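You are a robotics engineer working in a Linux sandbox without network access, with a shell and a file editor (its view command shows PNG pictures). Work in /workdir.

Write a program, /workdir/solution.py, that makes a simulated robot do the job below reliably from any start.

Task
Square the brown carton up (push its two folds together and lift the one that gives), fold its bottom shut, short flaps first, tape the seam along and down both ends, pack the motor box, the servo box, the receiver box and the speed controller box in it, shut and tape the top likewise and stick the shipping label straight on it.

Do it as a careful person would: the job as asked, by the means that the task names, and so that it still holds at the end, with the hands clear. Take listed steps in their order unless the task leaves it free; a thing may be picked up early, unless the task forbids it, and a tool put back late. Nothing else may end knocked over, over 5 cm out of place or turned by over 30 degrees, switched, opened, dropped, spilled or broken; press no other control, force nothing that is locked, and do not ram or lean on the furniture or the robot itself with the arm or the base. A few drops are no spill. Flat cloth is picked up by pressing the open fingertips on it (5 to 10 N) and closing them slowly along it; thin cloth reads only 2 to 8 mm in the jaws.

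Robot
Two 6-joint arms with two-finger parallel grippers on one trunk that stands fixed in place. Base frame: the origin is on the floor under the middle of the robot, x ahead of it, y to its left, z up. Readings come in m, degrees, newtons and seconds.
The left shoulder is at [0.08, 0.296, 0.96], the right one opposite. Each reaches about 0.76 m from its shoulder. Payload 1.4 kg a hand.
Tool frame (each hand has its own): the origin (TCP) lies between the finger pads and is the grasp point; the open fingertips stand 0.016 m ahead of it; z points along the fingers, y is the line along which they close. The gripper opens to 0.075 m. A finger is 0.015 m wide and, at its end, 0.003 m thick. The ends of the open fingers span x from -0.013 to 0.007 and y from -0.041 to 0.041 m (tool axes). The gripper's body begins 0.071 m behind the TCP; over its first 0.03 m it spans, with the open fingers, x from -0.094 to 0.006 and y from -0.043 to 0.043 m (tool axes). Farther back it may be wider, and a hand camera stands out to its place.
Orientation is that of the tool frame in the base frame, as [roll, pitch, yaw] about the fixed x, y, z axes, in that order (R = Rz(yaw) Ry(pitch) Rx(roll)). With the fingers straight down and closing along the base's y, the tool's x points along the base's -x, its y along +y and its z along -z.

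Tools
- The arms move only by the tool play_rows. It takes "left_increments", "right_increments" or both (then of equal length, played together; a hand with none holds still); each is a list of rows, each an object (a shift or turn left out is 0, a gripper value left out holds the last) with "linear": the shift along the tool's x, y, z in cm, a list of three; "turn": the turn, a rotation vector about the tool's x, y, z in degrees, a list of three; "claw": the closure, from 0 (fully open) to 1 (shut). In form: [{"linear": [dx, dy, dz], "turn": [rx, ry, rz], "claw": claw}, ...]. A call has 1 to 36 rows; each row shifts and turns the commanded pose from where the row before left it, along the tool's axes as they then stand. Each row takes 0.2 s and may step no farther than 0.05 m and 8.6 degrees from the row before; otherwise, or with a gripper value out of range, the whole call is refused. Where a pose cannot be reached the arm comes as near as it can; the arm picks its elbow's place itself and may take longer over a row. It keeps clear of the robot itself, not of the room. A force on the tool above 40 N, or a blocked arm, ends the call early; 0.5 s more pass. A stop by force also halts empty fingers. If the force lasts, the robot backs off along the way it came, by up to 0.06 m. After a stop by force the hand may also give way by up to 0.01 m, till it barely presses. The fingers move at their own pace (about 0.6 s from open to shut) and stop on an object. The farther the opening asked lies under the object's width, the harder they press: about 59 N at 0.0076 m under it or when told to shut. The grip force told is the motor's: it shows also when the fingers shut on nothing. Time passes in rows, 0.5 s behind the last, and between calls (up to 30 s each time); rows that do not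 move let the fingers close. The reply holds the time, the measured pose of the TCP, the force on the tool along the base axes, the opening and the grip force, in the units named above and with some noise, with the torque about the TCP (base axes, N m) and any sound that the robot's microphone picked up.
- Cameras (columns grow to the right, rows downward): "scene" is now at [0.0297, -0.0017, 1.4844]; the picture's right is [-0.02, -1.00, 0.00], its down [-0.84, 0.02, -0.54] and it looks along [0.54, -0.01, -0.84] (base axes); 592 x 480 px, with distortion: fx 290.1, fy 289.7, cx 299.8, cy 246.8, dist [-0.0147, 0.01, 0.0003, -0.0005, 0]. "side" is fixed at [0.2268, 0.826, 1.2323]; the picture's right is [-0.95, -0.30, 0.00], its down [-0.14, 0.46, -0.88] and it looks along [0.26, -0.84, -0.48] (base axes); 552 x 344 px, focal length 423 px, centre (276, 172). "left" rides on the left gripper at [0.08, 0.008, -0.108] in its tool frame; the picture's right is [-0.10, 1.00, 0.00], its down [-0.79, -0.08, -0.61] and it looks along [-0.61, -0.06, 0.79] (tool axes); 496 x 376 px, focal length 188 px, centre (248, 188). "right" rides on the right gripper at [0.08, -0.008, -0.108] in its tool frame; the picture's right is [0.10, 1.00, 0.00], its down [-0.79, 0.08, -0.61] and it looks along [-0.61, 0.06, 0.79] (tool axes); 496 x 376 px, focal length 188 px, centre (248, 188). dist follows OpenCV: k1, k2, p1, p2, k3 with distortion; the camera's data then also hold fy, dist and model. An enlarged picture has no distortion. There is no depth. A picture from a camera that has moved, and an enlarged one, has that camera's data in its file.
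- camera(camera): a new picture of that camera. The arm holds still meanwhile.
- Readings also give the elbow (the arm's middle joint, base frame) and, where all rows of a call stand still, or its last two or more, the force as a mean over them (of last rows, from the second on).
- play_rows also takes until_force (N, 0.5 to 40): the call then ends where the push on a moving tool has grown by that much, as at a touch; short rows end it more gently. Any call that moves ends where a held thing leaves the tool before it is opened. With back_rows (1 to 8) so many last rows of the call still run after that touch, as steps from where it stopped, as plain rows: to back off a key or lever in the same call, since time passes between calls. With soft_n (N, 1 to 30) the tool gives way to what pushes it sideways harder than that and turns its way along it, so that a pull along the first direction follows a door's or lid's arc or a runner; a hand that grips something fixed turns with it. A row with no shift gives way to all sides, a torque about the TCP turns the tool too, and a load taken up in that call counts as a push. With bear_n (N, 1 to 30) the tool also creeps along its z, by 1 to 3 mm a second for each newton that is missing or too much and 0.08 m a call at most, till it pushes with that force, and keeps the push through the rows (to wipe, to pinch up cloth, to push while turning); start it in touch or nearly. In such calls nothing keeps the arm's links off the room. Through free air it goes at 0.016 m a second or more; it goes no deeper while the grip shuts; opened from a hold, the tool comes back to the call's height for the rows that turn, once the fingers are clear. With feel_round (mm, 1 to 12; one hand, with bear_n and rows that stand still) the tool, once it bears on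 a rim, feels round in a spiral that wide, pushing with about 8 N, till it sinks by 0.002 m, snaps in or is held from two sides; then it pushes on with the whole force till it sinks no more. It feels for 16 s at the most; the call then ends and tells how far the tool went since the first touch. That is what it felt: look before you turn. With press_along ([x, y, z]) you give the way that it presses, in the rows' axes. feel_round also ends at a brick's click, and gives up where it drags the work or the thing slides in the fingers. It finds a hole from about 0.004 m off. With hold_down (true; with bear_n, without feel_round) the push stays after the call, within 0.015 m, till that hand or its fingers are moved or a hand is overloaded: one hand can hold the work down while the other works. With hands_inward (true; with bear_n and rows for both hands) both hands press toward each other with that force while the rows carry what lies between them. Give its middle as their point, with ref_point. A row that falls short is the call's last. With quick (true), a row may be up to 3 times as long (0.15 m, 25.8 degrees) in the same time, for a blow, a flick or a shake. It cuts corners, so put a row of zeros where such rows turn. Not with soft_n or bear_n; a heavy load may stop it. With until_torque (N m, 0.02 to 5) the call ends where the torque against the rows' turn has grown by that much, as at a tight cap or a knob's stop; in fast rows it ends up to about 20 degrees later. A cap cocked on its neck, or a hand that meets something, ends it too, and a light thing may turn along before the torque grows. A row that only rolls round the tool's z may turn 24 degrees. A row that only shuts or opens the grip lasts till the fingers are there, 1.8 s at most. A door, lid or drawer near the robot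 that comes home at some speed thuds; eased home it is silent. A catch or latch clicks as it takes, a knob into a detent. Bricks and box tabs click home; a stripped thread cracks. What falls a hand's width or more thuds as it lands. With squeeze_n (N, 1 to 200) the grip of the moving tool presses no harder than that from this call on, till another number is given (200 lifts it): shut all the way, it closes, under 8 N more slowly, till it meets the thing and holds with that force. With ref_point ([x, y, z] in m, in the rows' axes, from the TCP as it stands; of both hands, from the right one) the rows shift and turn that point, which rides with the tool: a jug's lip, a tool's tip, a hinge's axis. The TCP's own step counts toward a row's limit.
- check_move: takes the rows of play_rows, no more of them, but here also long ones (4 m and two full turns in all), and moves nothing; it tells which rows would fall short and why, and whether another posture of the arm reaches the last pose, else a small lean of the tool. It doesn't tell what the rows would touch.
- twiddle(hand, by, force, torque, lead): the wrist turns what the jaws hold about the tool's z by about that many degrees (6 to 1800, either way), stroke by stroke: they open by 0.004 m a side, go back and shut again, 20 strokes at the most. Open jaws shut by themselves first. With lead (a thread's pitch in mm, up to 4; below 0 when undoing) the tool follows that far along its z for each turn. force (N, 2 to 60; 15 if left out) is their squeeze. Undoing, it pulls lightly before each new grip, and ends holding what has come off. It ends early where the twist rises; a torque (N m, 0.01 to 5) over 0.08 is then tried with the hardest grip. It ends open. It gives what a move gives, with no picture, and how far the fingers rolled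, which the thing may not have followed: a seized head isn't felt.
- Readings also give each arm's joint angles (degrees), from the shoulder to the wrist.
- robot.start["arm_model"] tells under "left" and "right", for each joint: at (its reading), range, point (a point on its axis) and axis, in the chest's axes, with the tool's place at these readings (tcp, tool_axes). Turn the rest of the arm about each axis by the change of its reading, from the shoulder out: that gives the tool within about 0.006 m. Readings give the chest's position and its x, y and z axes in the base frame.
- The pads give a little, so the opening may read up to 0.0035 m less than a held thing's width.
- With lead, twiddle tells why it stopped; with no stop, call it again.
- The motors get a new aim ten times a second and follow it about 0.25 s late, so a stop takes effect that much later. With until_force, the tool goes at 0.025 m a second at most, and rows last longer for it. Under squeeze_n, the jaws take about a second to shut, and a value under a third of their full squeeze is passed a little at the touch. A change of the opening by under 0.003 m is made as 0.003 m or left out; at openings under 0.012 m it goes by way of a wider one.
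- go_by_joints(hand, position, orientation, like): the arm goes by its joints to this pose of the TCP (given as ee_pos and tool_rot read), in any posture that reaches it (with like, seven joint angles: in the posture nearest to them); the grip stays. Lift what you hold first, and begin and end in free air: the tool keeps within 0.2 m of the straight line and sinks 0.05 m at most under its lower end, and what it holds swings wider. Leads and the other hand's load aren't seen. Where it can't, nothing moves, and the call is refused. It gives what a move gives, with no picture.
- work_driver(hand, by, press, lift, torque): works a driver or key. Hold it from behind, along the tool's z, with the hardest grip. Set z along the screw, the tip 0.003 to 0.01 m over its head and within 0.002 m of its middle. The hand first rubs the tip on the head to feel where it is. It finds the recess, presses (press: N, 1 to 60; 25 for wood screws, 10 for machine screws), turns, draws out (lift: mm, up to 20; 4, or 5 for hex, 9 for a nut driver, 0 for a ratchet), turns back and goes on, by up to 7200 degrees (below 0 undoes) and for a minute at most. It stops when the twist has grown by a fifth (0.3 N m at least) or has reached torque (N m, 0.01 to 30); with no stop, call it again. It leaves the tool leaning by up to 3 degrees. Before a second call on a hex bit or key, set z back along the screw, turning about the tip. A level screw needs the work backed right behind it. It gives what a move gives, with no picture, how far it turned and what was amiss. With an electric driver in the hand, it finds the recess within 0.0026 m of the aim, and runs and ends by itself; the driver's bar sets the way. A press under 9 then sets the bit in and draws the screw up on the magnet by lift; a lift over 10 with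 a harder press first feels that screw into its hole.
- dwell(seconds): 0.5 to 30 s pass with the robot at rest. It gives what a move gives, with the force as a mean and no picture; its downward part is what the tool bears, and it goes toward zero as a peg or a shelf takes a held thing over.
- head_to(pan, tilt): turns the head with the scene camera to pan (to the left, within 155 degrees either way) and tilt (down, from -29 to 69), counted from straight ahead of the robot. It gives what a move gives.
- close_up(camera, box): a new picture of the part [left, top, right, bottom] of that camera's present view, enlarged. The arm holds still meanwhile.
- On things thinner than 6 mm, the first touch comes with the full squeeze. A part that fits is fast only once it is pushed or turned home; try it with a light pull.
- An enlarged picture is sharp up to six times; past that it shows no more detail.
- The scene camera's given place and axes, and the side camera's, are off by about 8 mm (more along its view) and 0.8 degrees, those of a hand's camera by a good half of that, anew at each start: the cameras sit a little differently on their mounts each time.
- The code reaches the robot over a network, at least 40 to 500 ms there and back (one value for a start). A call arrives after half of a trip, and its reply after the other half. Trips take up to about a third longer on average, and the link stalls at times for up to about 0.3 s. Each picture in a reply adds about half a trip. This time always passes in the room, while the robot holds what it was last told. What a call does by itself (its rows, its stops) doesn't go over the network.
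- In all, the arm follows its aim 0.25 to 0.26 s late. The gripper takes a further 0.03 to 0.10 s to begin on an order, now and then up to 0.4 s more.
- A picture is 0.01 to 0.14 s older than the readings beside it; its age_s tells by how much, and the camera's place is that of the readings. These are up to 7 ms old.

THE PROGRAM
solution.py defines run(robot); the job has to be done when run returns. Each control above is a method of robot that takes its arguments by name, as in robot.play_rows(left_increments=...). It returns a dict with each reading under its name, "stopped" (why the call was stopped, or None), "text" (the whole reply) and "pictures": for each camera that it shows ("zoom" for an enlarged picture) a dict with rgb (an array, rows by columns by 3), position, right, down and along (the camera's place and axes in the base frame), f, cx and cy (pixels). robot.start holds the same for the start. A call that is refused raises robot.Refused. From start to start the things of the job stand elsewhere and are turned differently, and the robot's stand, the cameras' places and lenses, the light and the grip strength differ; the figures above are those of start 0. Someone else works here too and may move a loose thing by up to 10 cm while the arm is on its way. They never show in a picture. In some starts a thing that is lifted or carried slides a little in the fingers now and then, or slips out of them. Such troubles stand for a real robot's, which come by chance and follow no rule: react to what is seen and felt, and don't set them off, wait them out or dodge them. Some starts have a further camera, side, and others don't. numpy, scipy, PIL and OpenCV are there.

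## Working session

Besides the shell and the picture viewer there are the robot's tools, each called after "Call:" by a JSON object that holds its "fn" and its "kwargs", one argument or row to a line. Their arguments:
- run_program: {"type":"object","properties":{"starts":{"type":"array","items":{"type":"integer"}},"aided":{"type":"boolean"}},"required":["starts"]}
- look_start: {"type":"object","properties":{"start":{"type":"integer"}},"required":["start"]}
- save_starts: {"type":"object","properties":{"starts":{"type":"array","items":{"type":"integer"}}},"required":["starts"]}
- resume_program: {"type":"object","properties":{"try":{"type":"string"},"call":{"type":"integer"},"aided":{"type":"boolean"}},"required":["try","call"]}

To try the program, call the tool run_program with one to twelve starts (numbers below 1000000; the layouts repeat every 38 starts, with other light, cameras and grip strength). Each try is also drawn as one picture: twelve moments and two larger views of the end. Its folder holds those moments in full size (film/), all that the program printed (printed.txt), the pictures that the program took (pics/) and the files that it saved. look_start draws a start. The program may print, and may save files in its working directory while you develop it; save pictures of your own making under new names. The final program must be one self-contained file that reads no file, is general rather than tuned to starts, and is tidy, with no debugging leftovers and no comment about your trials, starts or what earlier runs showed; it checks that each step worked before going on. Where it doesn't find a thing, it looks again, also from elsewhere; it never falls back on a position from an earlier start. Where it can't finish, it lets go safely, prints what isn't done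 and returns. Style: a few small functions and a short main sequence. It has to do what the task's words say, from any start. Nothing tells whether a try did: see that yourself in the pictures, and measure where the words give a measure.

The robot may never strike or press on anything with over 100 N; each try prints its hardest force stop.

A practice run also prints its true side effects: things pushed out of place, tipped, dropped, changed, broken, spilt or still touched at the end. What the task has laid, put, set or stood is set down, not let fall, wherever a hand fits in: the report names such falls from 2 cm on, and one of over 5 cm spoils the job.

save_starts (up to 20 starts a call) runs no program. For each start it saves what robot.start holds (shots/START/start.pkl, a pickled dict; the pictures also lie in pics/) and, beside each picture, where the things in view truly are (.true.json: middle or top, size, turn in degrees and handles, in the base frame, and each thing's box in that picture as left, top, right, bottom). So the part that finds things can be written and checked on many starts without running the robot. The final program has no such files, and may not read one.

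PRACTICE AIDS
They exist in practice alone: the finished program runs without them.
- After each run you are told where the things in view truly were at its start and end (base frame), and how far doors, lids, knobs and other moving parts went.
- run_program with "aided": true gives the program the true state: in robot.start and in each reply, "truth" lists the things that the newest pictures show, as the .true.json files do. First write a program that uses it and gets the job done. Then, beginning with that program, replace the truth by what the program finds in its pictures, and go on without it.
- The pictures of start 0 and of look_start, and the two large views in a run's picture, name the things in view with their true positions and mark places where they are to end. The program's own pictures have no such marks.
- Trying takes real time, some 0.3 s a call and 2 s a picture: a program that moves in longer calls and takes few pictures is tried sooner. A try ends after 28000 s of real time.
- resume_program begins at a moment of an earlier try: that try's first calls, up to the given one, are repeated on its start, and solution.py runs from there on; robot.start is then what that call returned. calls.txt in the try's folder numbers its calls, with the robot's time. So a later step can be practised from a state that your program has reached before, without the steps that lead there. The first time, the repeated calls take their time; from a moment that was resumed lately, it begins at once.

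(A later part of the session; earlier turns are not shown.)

View /workdir/v/b.png

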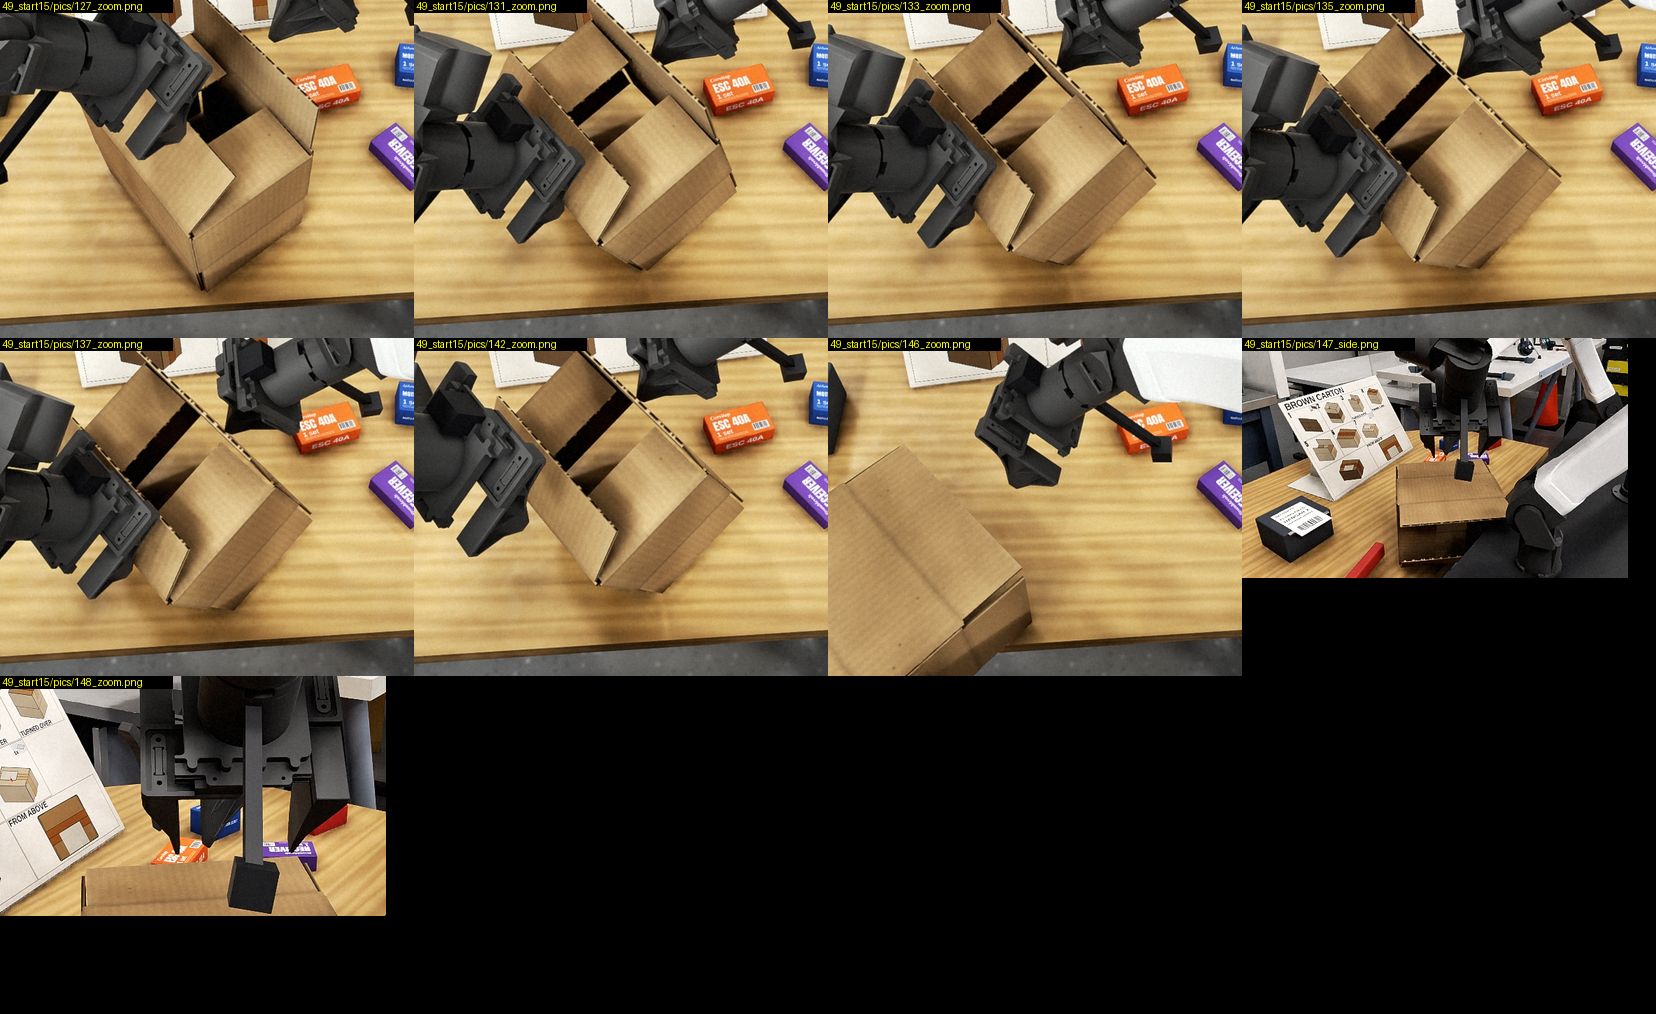

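```bash
cd /workdir; ls; wc -l src/*.py exp/lib1.py; cat src/base.py src/rig.py
```

```text
__pycache__
build.sh
exp
pics
runs
shots
solution.py
src
start0
tools
v
  115 src/base.py
   76 src/body.py
   76 src/dev.py
  119 src/dev_old.py
  118 src/rig.py
   75 src/vision0.py
   92 exp/lib1.py
  671 total
import numpy as np
import cv2
from scipy.optimize import least_squares
from scipy.spatial.distance import cdist
from scipy.spatial.transform import Rotation, Slerp

TABLE = 0.72
HANDS = ("left", "right")
OTHER = {"left": "right", "right": "left"}
SIDE = {"left": 1.0, "right": -1.0}
X, Y, Z = np.eye(3)
DOWN = np.diag([-1.0, 1.0, -1.0])
CUBE = np.array([(i, j, k) for i in (-1, 1) for j in (-1, 1) for k in (-1, 1)], float)
# name: half sizes, and the hue, its spread and the least saturation of the colour
BOXES = {"motor box": ((0.028, 0.026, 0.019), (221, 22, 0.3)),
         "servo box": ((0.0375, 0.0225, 0.015), (358, 13, 0.45)),
         "receiver box": ((0.040, 0.024, 0.012), (280, 35, 0.25)),
         "speed controller box": ((0.045, 0.025, 0.014), (20, 10, 0.62))}
OPEN = 0.075
TIP = np.array([-0.003, 0.0, 0.016])
STIFFNESS = np.array([350.0, 400, 350, 14, 14, 12])
JOINT_LOW = np.array([-148.0, -88, 2, -88, 2, -118])
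JOINT_HIGH = np.array([173.0, 118, 175, 88, 178, 118])


class Trouble(Exception):
    """A step could not be done."""


def sind(degrees):
    return np.sin(np.radians(degrees))


def cosd(degrees):
    return np.cos(np.radians(degrees))


def vec(*a):
    return np.array(a, float)


def unit(v):
    return np.asarray(v, float) / np.linalg.norm(v)


def rot(axis, degrees):
    return Rotation.from_rotvec(np.multiply.outer(np.radians(degrees), unit(axis))).as_matrix()


def turn_of(R):
    return Rotation.from_matrix(R).as_rotvec(degrees=True)


def heading(v):
    return np.degrees(np.arctan2(v[1], v[0]))


def wrap(a, period=360.0):
    return (a + period / 2) % period - period / 2


def frame(z, x=None, y=None):
    """Tool orientation with the fingers along z and its x (or y) axis as near as possible to the one given."""
    z = unit(z)
    if x is None:
        x = np.cross(y, z)
    x = unit(x - (x @ z) * z)
    return np.column_stack([x, np.cross(z, x), z])


def joints_for(hand, p, R):
    """The six joint angles for a tool pose, or None when it is too far."""
    s = SIDE[hand]
    w = p - 0.1663 * R[:, 2] - 0.044 * R[:, 0] - vec(0.06, 0.3 * s, 0.96)
    pan = np.degrees(np.arctan2(w[1], w[0]))
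    local = rot(Z, -pan) @ R
    swing = np.degrees(np.arcsin(np.clip(local[1, 2], -1, 1)))
    pitch = np.arctan2(-local[2, 2], local[0, 2])
    rest = (rot(Y, np.degrees(pitch)) @ rot(Z, swing)).T @ local
    roll = np.degrees(np.arctan2(rest[2, 1], rest[1, 1]))
    r, h = np.hypot(w[0], w[1]) - 0.02 - 0.074 * np.cos(pitch), w[2] + 0.074 * np.sin(pitch)
    upper, fore = 0.264, np.hypot(0.245, 0.06)
    c = (r * r + h * h - upper ** 2 - fore ** 2) / (2 * upper * fore)
    if abs(c) > 1:
        return None
    bend = np.arccos(c)
    shoulder = np.degrees(np.arctan2(r, h) - np.arctan2(fore * np.sin(bend), upper + fore * np.cos(bend)))
    elbow = np.degrees(bend + np.arctan2(0.06, 0.245))
    return vec(-s * pan, shoulder, elbow, np.degrees(pitch) - shoulder - elbow + 90, 90 + s * swing, -s * roll)


def margin(hand, p, R):
    """Degrees left to the nearest joint limit (or to the stretched elbow); below 0 the pose is out of reach."""
    q = joints_for(hand, p, R)
    if q is None:
        return -90.0
    return min((q - JOINT_LOW).min(), (JOINT_HIGH - q).min(), q[2] - 22)


def links(hand, q):
    """Origins and axes of the upper arm, the forearm, the wrist link and the tool, for one or many postures."""
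    s, q = SIDE[hand], np.transpose(q)
    plane = rot(Z, -s * q[0])
    upper = plane @ rot(Y, q[1])
    fore = upper @ rot(Y, q[2] - 90)
    link = fore @ rot(Y, q[3])
    R = link @ rot(Z, s * (q[4] - 90)) @ rot(Y, 90) @ rot(Z, -s * q[5])
    elbow = vec(0.06, 0.3 * s, 0.96) + plane @ (0.02 * X) + upper @ (0.264 * Z)
    knuckle = elbow + fore @ vec(0.245, 0, 0.06)
    wrist = knuckle + link @ (0.074 * X)
    return (elbow, upper), (knuckle, fore), (wrist, link), (wrist + R @ vec(0.044, 0, 0.1663), R)


def pose_at(hand, q):
    return links(hand, q)[-1]


def between(a, b, t):
    return a[0] + (b[0] - a[0]) * t, a[1] @ Rotation.from_rotvec(t * turn_of(a[1].T @ b[1]), degrees=True).as_matrix()


def jacobian(hand, q, point):
    """How a point of the tool (in tool axes) shifts for each joint's turn, in metres a radian."""
    def place(q):
        p, R = pose_at(hand, q)
        return p + R @ point
    return np.column_stack([place(q + 0.01 * d) - place(q) for d in np.eye(6)]) / np.radians(0.01)


def loaded(hand, pose, force, point=TIP):
    """The aim that leaves the soft arm at this pose while it pushes with this force."""
    q = joints_for(hand, *pose)
    return pose_at(hand, q + np.degrees(jacobian(hand, q, point).T @ force / STIFFNESS))


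def at(place, R, point=TIP):
    """The tool pose that brings a point of the tool to a place."""
    return place - R @ point, R


class Rig:
    """The robot, with its poses and pictures corrected by the calibration."""

    def __init__(self, robot):
        self.robot, self.reply = robot, robot.start
        self.zero = {hand: np.zeros(6) for hand in HANDS}
        self.mount = {camera: np.zeros(6) for camera in HANDS + ("scene",)}
        self.sent = {hand: self.read(hand) for hand in HANDS}
        self.things, self.load = {}, {hand: () for hand in HANDS}

    def read(self, hand):
        return vec(*self.reply[hand + "_ee_pos"]), Rotation.from_euler("xyz", self.reply[hand + "_tool_rot"], degrees=True).as_matrix()

    def shifted(self, hand, pose, sign):
        q = joints_for(hand, *pose)
        if q is None:
            raise Trouble("the %s hand cannot reach" % hand)
        return pose_at(hand, q + sign * self.zero[hand])

    def pose(self, hand):
        return self.shifted(hand, self.read(hand), 1)

    def aim(self, hand):
        return self.shifted(hand, self.sent[hand], 1)

    def tip(self, hand):
        p, R = self.pose(hand)
        return p + R @ TIP

    def force(self, hand):
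        return vec(*self.reply[hand + "_contact_force"])

    def gap(self, hand):
        return self.reply[hand + "_finger_gap"]

    def move(self, ways, step=0.035, turn=7.0, claw=None, **options):
        """Leads one or both hands through way points, in step with each other. Tells whether it ran to the end."""
        count = max(len(way) for way in ways.values())
        ways = {hand: [self.aim(hand)] + list(way) + [way[-1]] * (count - len(way)) for hand, way in ways.items()}
        poses = {hand: [] for hand in ways}
        for k in range(count):
            rows = int(np.ceil(max([1.0] + [max(np.linalg.norm(w[k + 1][0] - w[k][0]) / step,
                                                np.linalg.norm(turn_of(w[k][1].T @ w[k + 1][1])) / turn) for w in ways.values()])))
            for hand, w in ways.items():
                poses[hand] += [self.shifted(hand, between(w[k], w[k + 1], (i + 1) / rows), -1) for i in range(rows)]
        for first in range(0, len(poses[hand]), 36):
            call = {}
            for hand in ways:
                call[hand + "_increments"] = rows = []
                for p, R in poses[hand][first:first + 36]:
                    p0, R0 = self.sent[hand]
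                    rows.append({"linear": (100 * R0.T @ (p - p0)).tolist(), "turn": turn_of(R0.T @ R).tolist()})
                    if claw is not None:
                        rows[-1]["claw"] = float(claw)
                    self.sent[hand] = p, R
            self.reply = self.robot.play_rows(**call, **options)
            if self.reply["stopped"] or "out of reach" in self.reply["text"]:
                self.sent.update({hand: self.read(hand) for hand in (HANDS if self.reply["stopped"] else ways)})
                return False
        return True

    def settle(self, goals, **options):
        """Makes up for what the joints' friction has left of the way to a pose in free air."""
        ways = {}
        for hand, goal in goals.items():
            q = joints_for(hand, *self.aim(hand)) + joints_for(hand, *goal) - joints_for(hand, *self.pose(hand))
            ways[hand] = [pose_at(hand, q)]
        return self.move(ways, **options)

    def grip(self, hand, opening, **options):
        return self.move({hand: [self.aim(hand)]}, claw=1 - opening / OPEN, **options)


    def room(self, hand, gap=None, but=()):
        """A function that tells how much room the arm has in given postures, with all else as it stands now."""
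        other = OTHER[hand]
        balls = arm_balls(other, joints_for(other, *self.pose(other)), self.gap(other), self.load[other])[0]
        blocks = FIXED + [TABLE_BLOCK] + [block for name, parts in self.things.items() if name not in but for block in parts]
        gap = self.gap(hand) if gap is None else gap
        return lambda q: clearance(arm_balls(hand, q, gap, self.load[hand]), blocks, balls)

    def route(self, hand, goal, gap=None):
        end = joints_for(hand, *goal)
        if end is None or margin(hand, *goal) < -3:
            raise Trouble("the %s hand cannot reach" % hand)
        way = find_route(joints_for(hand, *self.aim(hand)), end, self.room(hand, max(self.gap(hand), gap or 0)))
        return [pose_at(hand, q) for a, b in zip(way, way[1:]) for q in stride(a, b, 6.0)[1:]]

    def travel(self, hand, goal, then=(), opening=None):
        """Takes a hand through free air to a pose, and straight on through further ones."""
        claw = None if opening is None else 1 - opening / OPEN
        if not self.move({hand: self.route(hand, goal, opening) + list(then)}, step=0.045, turn=8.0, claw=claw):
            raise Trouble("the %s arm was stopped on its way" % hand)
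```

```bash
cd /workdir; cat src/dev.py exp/lib1.py
```

```text
import json, pickle
np.set_printoptions(precision=4,suppress=True,linewidth=220)
CAL={15:dict(left=([0.65,0.28,-0.8,-0.71,1.59,-1.32],[0.1,0.2,0,-0.7,-0.3,0.4]),right=([-0.03,-0.51,0.25,-0.88,0.02,0.74],[0.4,-0.1,0,6.3,0.1,-6.3]),scene=[-0.11,-0.08,0.52,0.25,-0.94,1.9])}
class B(Rig):
    def __init__(s,robot,cal=15):
        Rig.__init__(s,robot); s.log=[]; s.T={}; s.cams={}; s.last=robot.start
        if 'left_ee_pos' not in s.reply: pass
        for h in HANDS: s.zero[h]=vec(*CAL[cal][h][0]); s.mount[h]=vec(*CAL[cal][h][1])
        s.note(s.last)
    def note(s,r):
        for t in r.get('truth',[]) or []: s.T[t['name']]=t
    def move(s,ways,*a,**kw):
        ok=Rig.move(s,ways,*a,**kw); r=s.reply
        extra=[l for l in r['text'].split('\n') if not l.startswith(('left_','right_','chest','head','clock','left joints','right joints','stops so far','hardest press'))]
        if extra: print('   ',[e[:170] for e in extra])
        s.log.append((r['clock'],dict(s.sent))); pickle.dump(s.log,open('sent.pkl','wb'))
        if not ok: print('    STOP',r['stopped'],[(h,s.pose(h)[0],joints_for(h,*s.pose(h)).round(0),s.force(h)) for h in ways])
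        return ok
    def go(s,tag='',quiet=False,**kw):
        W={h:kw.pop(h) for h in HANDS if h in kw}
        for h,w in W.items():
            m=min(margin(h,*x) for x in w)
            if m<2: print('!! margin',tag,h,round(m,1),joints_for(h,*min(w,key=lambda x:margin(h,*x))))
        ok=s.move(W,**kw); r=s.reply
        for h in W:
            pm,Rm=s.pose(h); p,R=W[h][-1]
            if not quiet or not ok: print(f"{tag} {h[0]} t={r['clock']} at",pm,'err',((pm-p)*1000).round(1),'rot',turn_of(Rm@R.T).round(1),'F',r[h+'_contact_force'],'gap',r[h+'_finger_gap'],'' if ok else 'STOP')
        return ok
    def by(s,h,d,tag='',**kw):
        p,R=s.aim(h); return s.go(tag,**{h:[(p+d,R)]},**kw)
    def pic(s,cam):
        r=s.robot.camera(camera=cam); s.note(r); s.last=r; return r['pictures'][cam]
    def zoom(s,cam,P,half):
        if cam in ('scene','side'):
            if cam not in s.cams: s.cams[cam]=s.robot.start['pictures'].get(cam) or s.pic(cam)
            pic=s.cams[cam]
        else: pic=s.pic(cam)
        d=np.array(P)-pic['position']; z=d@pic['along']
        u=pic['cx']+pic['f']*(d@pic['right'])/z; v=pic['cy']+pic['f']*(d@pic['down'])/z
        k=half*pic['f']/z; H,Wd=pic['rgb'].shape[:2]
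        r=s.robot.close_up(camera=cam,box=[int(max(0,u-k)),int(max(0,v-k*H/Wd)),int(min(Wd,u+k)),int(min(H,v+k*H/Wd))]); s.note(r); s.last=r
        return r['pictures']['zoom']
    def carton(s):
        T={t['name']:t for t in s.last.get('truth',[])}
        c=T.get('brown carton')
        print('   carton',c and (c['centre'],c['yaw'],c['tilt']),{n[13:].replace('bottom','B').replace('top','T').replace(' flap',''):t['now'] for n,t in sorted(T.items()) if n.startswith('brown carton') and 'now' in t and abs(t['now'])>1.5 and n[13:]!='back wall'})
def cpose(b):
    T={t['name'][13:]:t for t in b.last['truth'] if t['name'].startswith('brown carton')}
    A=[np.array(T[n]['axis'])*k for n,k in (('back bottom flap',1),('front top flap',1),('front bottom flap',-1),('back top flap',-1)) if n in T]
    Bb=[-np.array(T[n]['axis']) for n in ('left wall','right wall','back wall') if n in T]
    a=unit(np.mean(A,0)); bb=np.mean(Bb,0) if Bb else Z*np.sign(T['inside']['top'][2]-T['']['centre'][2]); bb=unit(bb-(bb@a)*a); n=np.cross(a,bb)
    th=[T[k]['now'] for k in ('left wall','right wall') if k in T]+[180-T[k]['now'] for k in ('back wall',) if k in T]; th=th[0] if th else 90
    return np.array(T['']['centre'])+(0.0018+0.075*sind(th))*n+0.075*cosd(th)*a,np.column_stack([a,bb,n])
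def see(b,c='scene',P=(0.38,0.03,0.82),half=0.24):
    b.zoom(c,vec(*P),half); b.carton()
def heading(v): return np.degrees(np.arctan2(v[1],v[0]))
def resumed(robot,run=None,cal=15):
    if 'left_ee_pos' not in robot.start:
        r=robot.dwell(seconds=0.5); r['pictures']={}; robot.start.update(r)
    b=B(robot,cal)
    if run:
        import glob
        b.log=[l for l in pickle.load(open(glob.glob('/workdir/runs/%03d_*/sent.pkl'%run)[0],'rb')) if l[0]<=robot.start['clock']+0.05]; b.sent=dict(b.log[-1][1])
    return b
def swing(hand,a,b_,n=8):
    q0,q1=joints_for(hand,*a),joints_for(hand,*b_)
    return [pose_at(hand,q0+(q1-q0)*(i+1)/n) for i in range(n)]
def world(b,carton=True):
    T=b.T
    for n in BOXES:
        if n in T: b.things[n]=[(vec(*T[n]['centre']),rot(Z,T[n]['yaw']),vec(*BOXES[n][0]))]
    b.things['card']=[(vec(0.70,0.02,0.83),rot(Z,-3),vec(0.09,0.19,0.12))]
    b.things['feeder']=[(vec(0.575,0.377,0.757),LEVEL,vec(0.07,0.065,0.04))]
    b.things['gun']=[(vec(0.52,0.56,0.75),LEVEL,vec(0.155,0.065,0.03))]
    if carton:
        c,A=cpose(b); b.things['carton']=[(c,A,vec(0.109,0.1265,0.0785))]
EDGE=vec(0.007,0,0.016)
def clampR(inward,d,beta): return frame(inward*cosd(beta)+d*sind(beta),x=inward*sind(beta)-d*cosd(beta))
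def carry(b,c0,yaw0,phi,steps,F=10,beta=42,gap=0.04,look=False):
    def P(h,c,yaw,turn,off,f=0):
        a=rot(Z,yaw)@X; fw=np.cross(Z,a); d=cosd(phi+turn)*fw-sind(phi+turn)*Z; inward=SIDE[h]*a
        return loaded(h,at(c-(0.1086+off)*inward,clampR(inward,d,beta),EDGE),f*inward,EDGE)
    b.go('out',**{h:swing(h,b.aim(h),(P(h,c0,yaw0,0,0.05)[0]+0.07*Z,P(h,c0,yaw0,0,0.05)[1]))+[P(h,c0,yaw0,0,0.02),P(h,c0,yaw0,0,0.008)] for h in HANDS},claw=1-gap/OPEN)
    b.go('squeeze',**{h:[P(h,c0,yaw0,0,0),P(h,c0,yaw0,0,0,F)] for h in HANDS},step=0.005,turn=2)
    if look: see(b)
    b.go('carry',**{h:[P(h,*s,0,F) for s in steps] for h in HANDS},step=0.015,turn=5)
    if look: see(b)
    b.go('free',**{h:[P(h,*steps[-1],0),P(h,*steps[-1],0.01),P(h,*steps[-1],0.05)] for h in HANDS},step=0.008,turn=3,quiet=True)
def turn_steps(c0,c1,yaw0,yaw1,h0,h1,w1=None):
    out=[]
    for t in range(0,91,10):
        c=c0+(c1-c0)*t/90; c[2]=0.72+h0*cosd(t)+h1*sind(t)+0.012; out.append((c,yaw0+(yaw1-yaw0)*min(1,t/45),t))
    return out+[(vec(*c1[:2],0.72+h1-0.002),yaw1,90)]
def hold(c,A,psi,bend,flip=-1,r=0.056):
    a,b,n=A.T; out=-b*cosd(bend)+n*sind(bend); nn=n*cosd(bend)+b*sind(bend)
    return c-0.0505*b+0.0767*n+r*out,frame(-out*cosd(psi)+a*sind(psi),y=flip*nn)
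def orient(az,tilt,roll):
    lean=rot(Z,az)@X; return rot(np.cross(Z,lean),tilt)@rot(Z,roll)@DOWN
def tipat(hinge,inw,phi,r=0.055,off=0.006): return hinge+r*(sind(phi)*inw+cosd(phi)*Z)+off*(-cosd(phi)*inw+sind(phi)*Z)
def cnow(b):
    T={t['name'][13:]:t for t in b.last['truth'] if t['name'].startswith('brown carton')}
    c,A=cpose(b); th=[T[k]['now'] for k in ('left wall','right wall') if k in T]+[180-T[k]['now'] for k in ('back wall',) if k in T]
    return c,A,(th[0] if th else 90)
def stand_up(b,goal,gyaw,psi=-30,bend=28):
    see(b); world(b); c,A=cpose(b); yaw=heading(A[:,0])
    p,R=hold(c,A,psi,bend); p0=hold(c,A,psi,3)[0]+0.005*A[:,0]; pre=(p0-0.05*R[:,2],R)
    b.travel('left',(vec(0.30,0.45,0.95),DOWN))
    b.travel('right',pre,[(p0,R)],opening=0.06); b.grip('right',0)
    def P(t,lift=0.02,bd=None):
        u=t/90; y=yaw+(gyaw-yaw)*u**2; Ak=rot(Z,y)@rot(X,-t)
        ck=c+(goal-c)*u; ck[2]=0.72+0.0785*cosd(t)+0.1265*sind(t)+lift
        return hold(ck,Ak,psi,bend-bend*u if bd is None else bd)
    b.go('turn',right=[P(t) for t in range(0,91,15)]+[P(90,-0.002),P(90,-0.004,10)],step=0.02,turn=5)
    see(b); world(b)
import itertools
def flapb(hinge,inw,phi,w):
    u=sind(phi)*inw+cosd(phi)*Z; t=np.cross(Z,inw); return hinge+0.038*u,np.column_stack([u,t,np.cross(u,t)]),vec(0.038,w,0.002)
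def pick_fold(b,h,hinge,inw,shift,phis,extra,w=0.07):
    o=OTHER[h]; ob=arm_balls(o,joints_for(o,*b.pose(o)),b.gap(o))[0]; t=np.cross(Z,inw); L=[]
    for az,tilt,roll in itertools.product(range(-180,180,30),(10,20,30,40,50),range(-180,180,30)):
        R=orient(az,tilt,roll); P=[at(tipat(hinge,inw,f)+shift,R) for f in phis]; m=min(margin(h,*p) for p in P)
        if m<5: continue
        Bs=arm_balls(h,np.array([joints_for(h,*p) for p in P]))
        k=min(min(clearance(B[2:14],[flapb(hinge,inw,f,w)])+0.012,clearance(B[14:],[flapb(hinge,inw,f,w)]),clearance(B,extra+FIXED)) for B,f in zip(Bs,phis))
        k2=clearance(Bs,[],ob).min()
        L.append((min(m/25,k/0.015,k2/0.05),(az,tilt,roll),round(m),round(k*1000),round(k2*1000)))
    L.sort(); print('pick',L[-3:]); return orient(*L[-1][1])
def ctop(b):
    c,A,th=cnow(b); a,_,n=A.T; a=unit(a*vec(1,1,0)); n=unit(n*vec(1,1,0)); return c,a,n
def gun_grasp(origin,yaw,rev,ga=0,u=-0.21):
    G=rot(Z,yaw); roller=origin+G@vec(0.1415,-0.0505,0)
    return roller+G@vec(u,0.033,-0.004),G@rot(Y,-ga)@rot(Z,180*rev)@DOWN
def up(P,h): return P[0]+h*Z,P[1]
LPARK=(vec(0.16,0.66,0.97),rot(Z,60)@DOWN)
def gun(b,P=(0.5,0.55,0.75)):
    pic=b.zoom('scene',vec(*P),0.22); T={t['name']:t for t in b.last['truth']}; g=T.get('red tape gun'); v=find_gun(pic)
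    if v: v=(v[0]-v[1]@vec(0.1415,-0.0505,0),heading(v[1][:,0]))
    print('   gun',g and (g['centre'],g['yaw'],g['tilt']),v); return (vec(*g['centre']),g['yaw']) if g else v
def gun_axes(s,al):
    g1=-(cosd(al)*Z+sind(al)*s); g3=np.cross(Z,s); return np.column_stack([g1,np.cross(g3,g1),g3])
def gtool(roller,G,ga=10,u=-0.21):
    return roller+G@vec(u,0.033,-0.004), G@rot(Y,-ga)@rot(Z,180)@DOWN
GUNB=np.array([(0,0,w,0.014) for w in (-0.02,0,0.02)]+[(-0.04,0.02,0,0.03)]+[(-0.105+0.03*np.cos(t),0.061+0.03*np.sin(t),0,0.034) for t in np.arange(0,6.2,1.05)]+[(u,0.033,0,0.02) for u in (-0.18,-0.22,-0.25,-0.28)])
def gunload(ga=10,u=-0.21):
    p,R=gtool(np.zeros(3),np.eye(3),ga,u); return np.column_stack([(GUNB[:,:3]-p)@R,GUNB[:,3]])
def push(b,ways,most=0.045,tag='',**kw):
    for k in range(max(len(w) for w in ways.values())):
        aims={}
        for h,w in ways.items():
            goal=w[min(k,len(w)-1)]; p,R=b.aim(h)
            off=joints_for(h,p,R)-joints_for(h,*b.pose(h)); off*=min(1,most/np.linalg.norm(p+R@TIP-b.tip(h)))
            aims[h]=[pose_at(h,joints_for(h,*goal)+off)]
        if not b.move(aims,**kw): return False
        if tag: print('  ',tag,k,[(((b.tip(h)-w[min(k,len(w)-1)][0]-w[min(k,len(w)-1)][1]@TIP)*1000).round(0),b.force(h)) for h,w in ways.items()]); see(b)
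    return True
def crease(b,h,rb,z=0.897):
    c,a,n=ctop(b); top=vec(*c[:2],z); s=a*np.sign(a[0]); n=np.cross(s,Z)
    Rl=frame(-Z*cosd(40)+n*sind(40),x=-n); lean=rot(Z,-120)@s; Rr=frame(-Z*cosd(55)-sind(55)*lean,x=lean)
    def P(h,phi,off=0.005,r=0.061,f=0,fz=0):
        inw=SIDE[h]*n
        return loaded(h,at(tipat(top-0.0768*inw,inw,phi,r,off=off),Rl if h=='left' else Rr),f*inw-fz*Z)
    g=OTHER[h]
    b.go('near',**{g:[P(g,0,0.025,0.07),P(g,0,0.02,rb),P(g,0,r=rb)],h:[P(h,0,0.025,0.07),P(h,0,0.02),P(h,0)]},step=0.02,quiet=True)
    b.move({g:[P(g,0,r=rb,f=4)],h:[P(h,10,f=5)]})
    push(b,{h:[P(h,f) for f in (22,36,52)],g:[P(g,0,r=rb)]},tag=h)
    b.go('flat',**{g:[P(g,0,r=rb,f=2),P(g,0,r=rb)],h:[P(h,70,r=0.057,f=3,fz=5),P(h,90,r=0.054,fz=8)]},quiet=True); see(b)
    b.robot.dwell(seconds=5)
    p,R=b.pose(h); b.go('up',**{h:[(p+0.065*Z,R)]},quiet=True); b.go('off',**{g:[P(g,0,0.03,rb),P(g,0,0.03,0.07)]},quiet=True); see(b)
```

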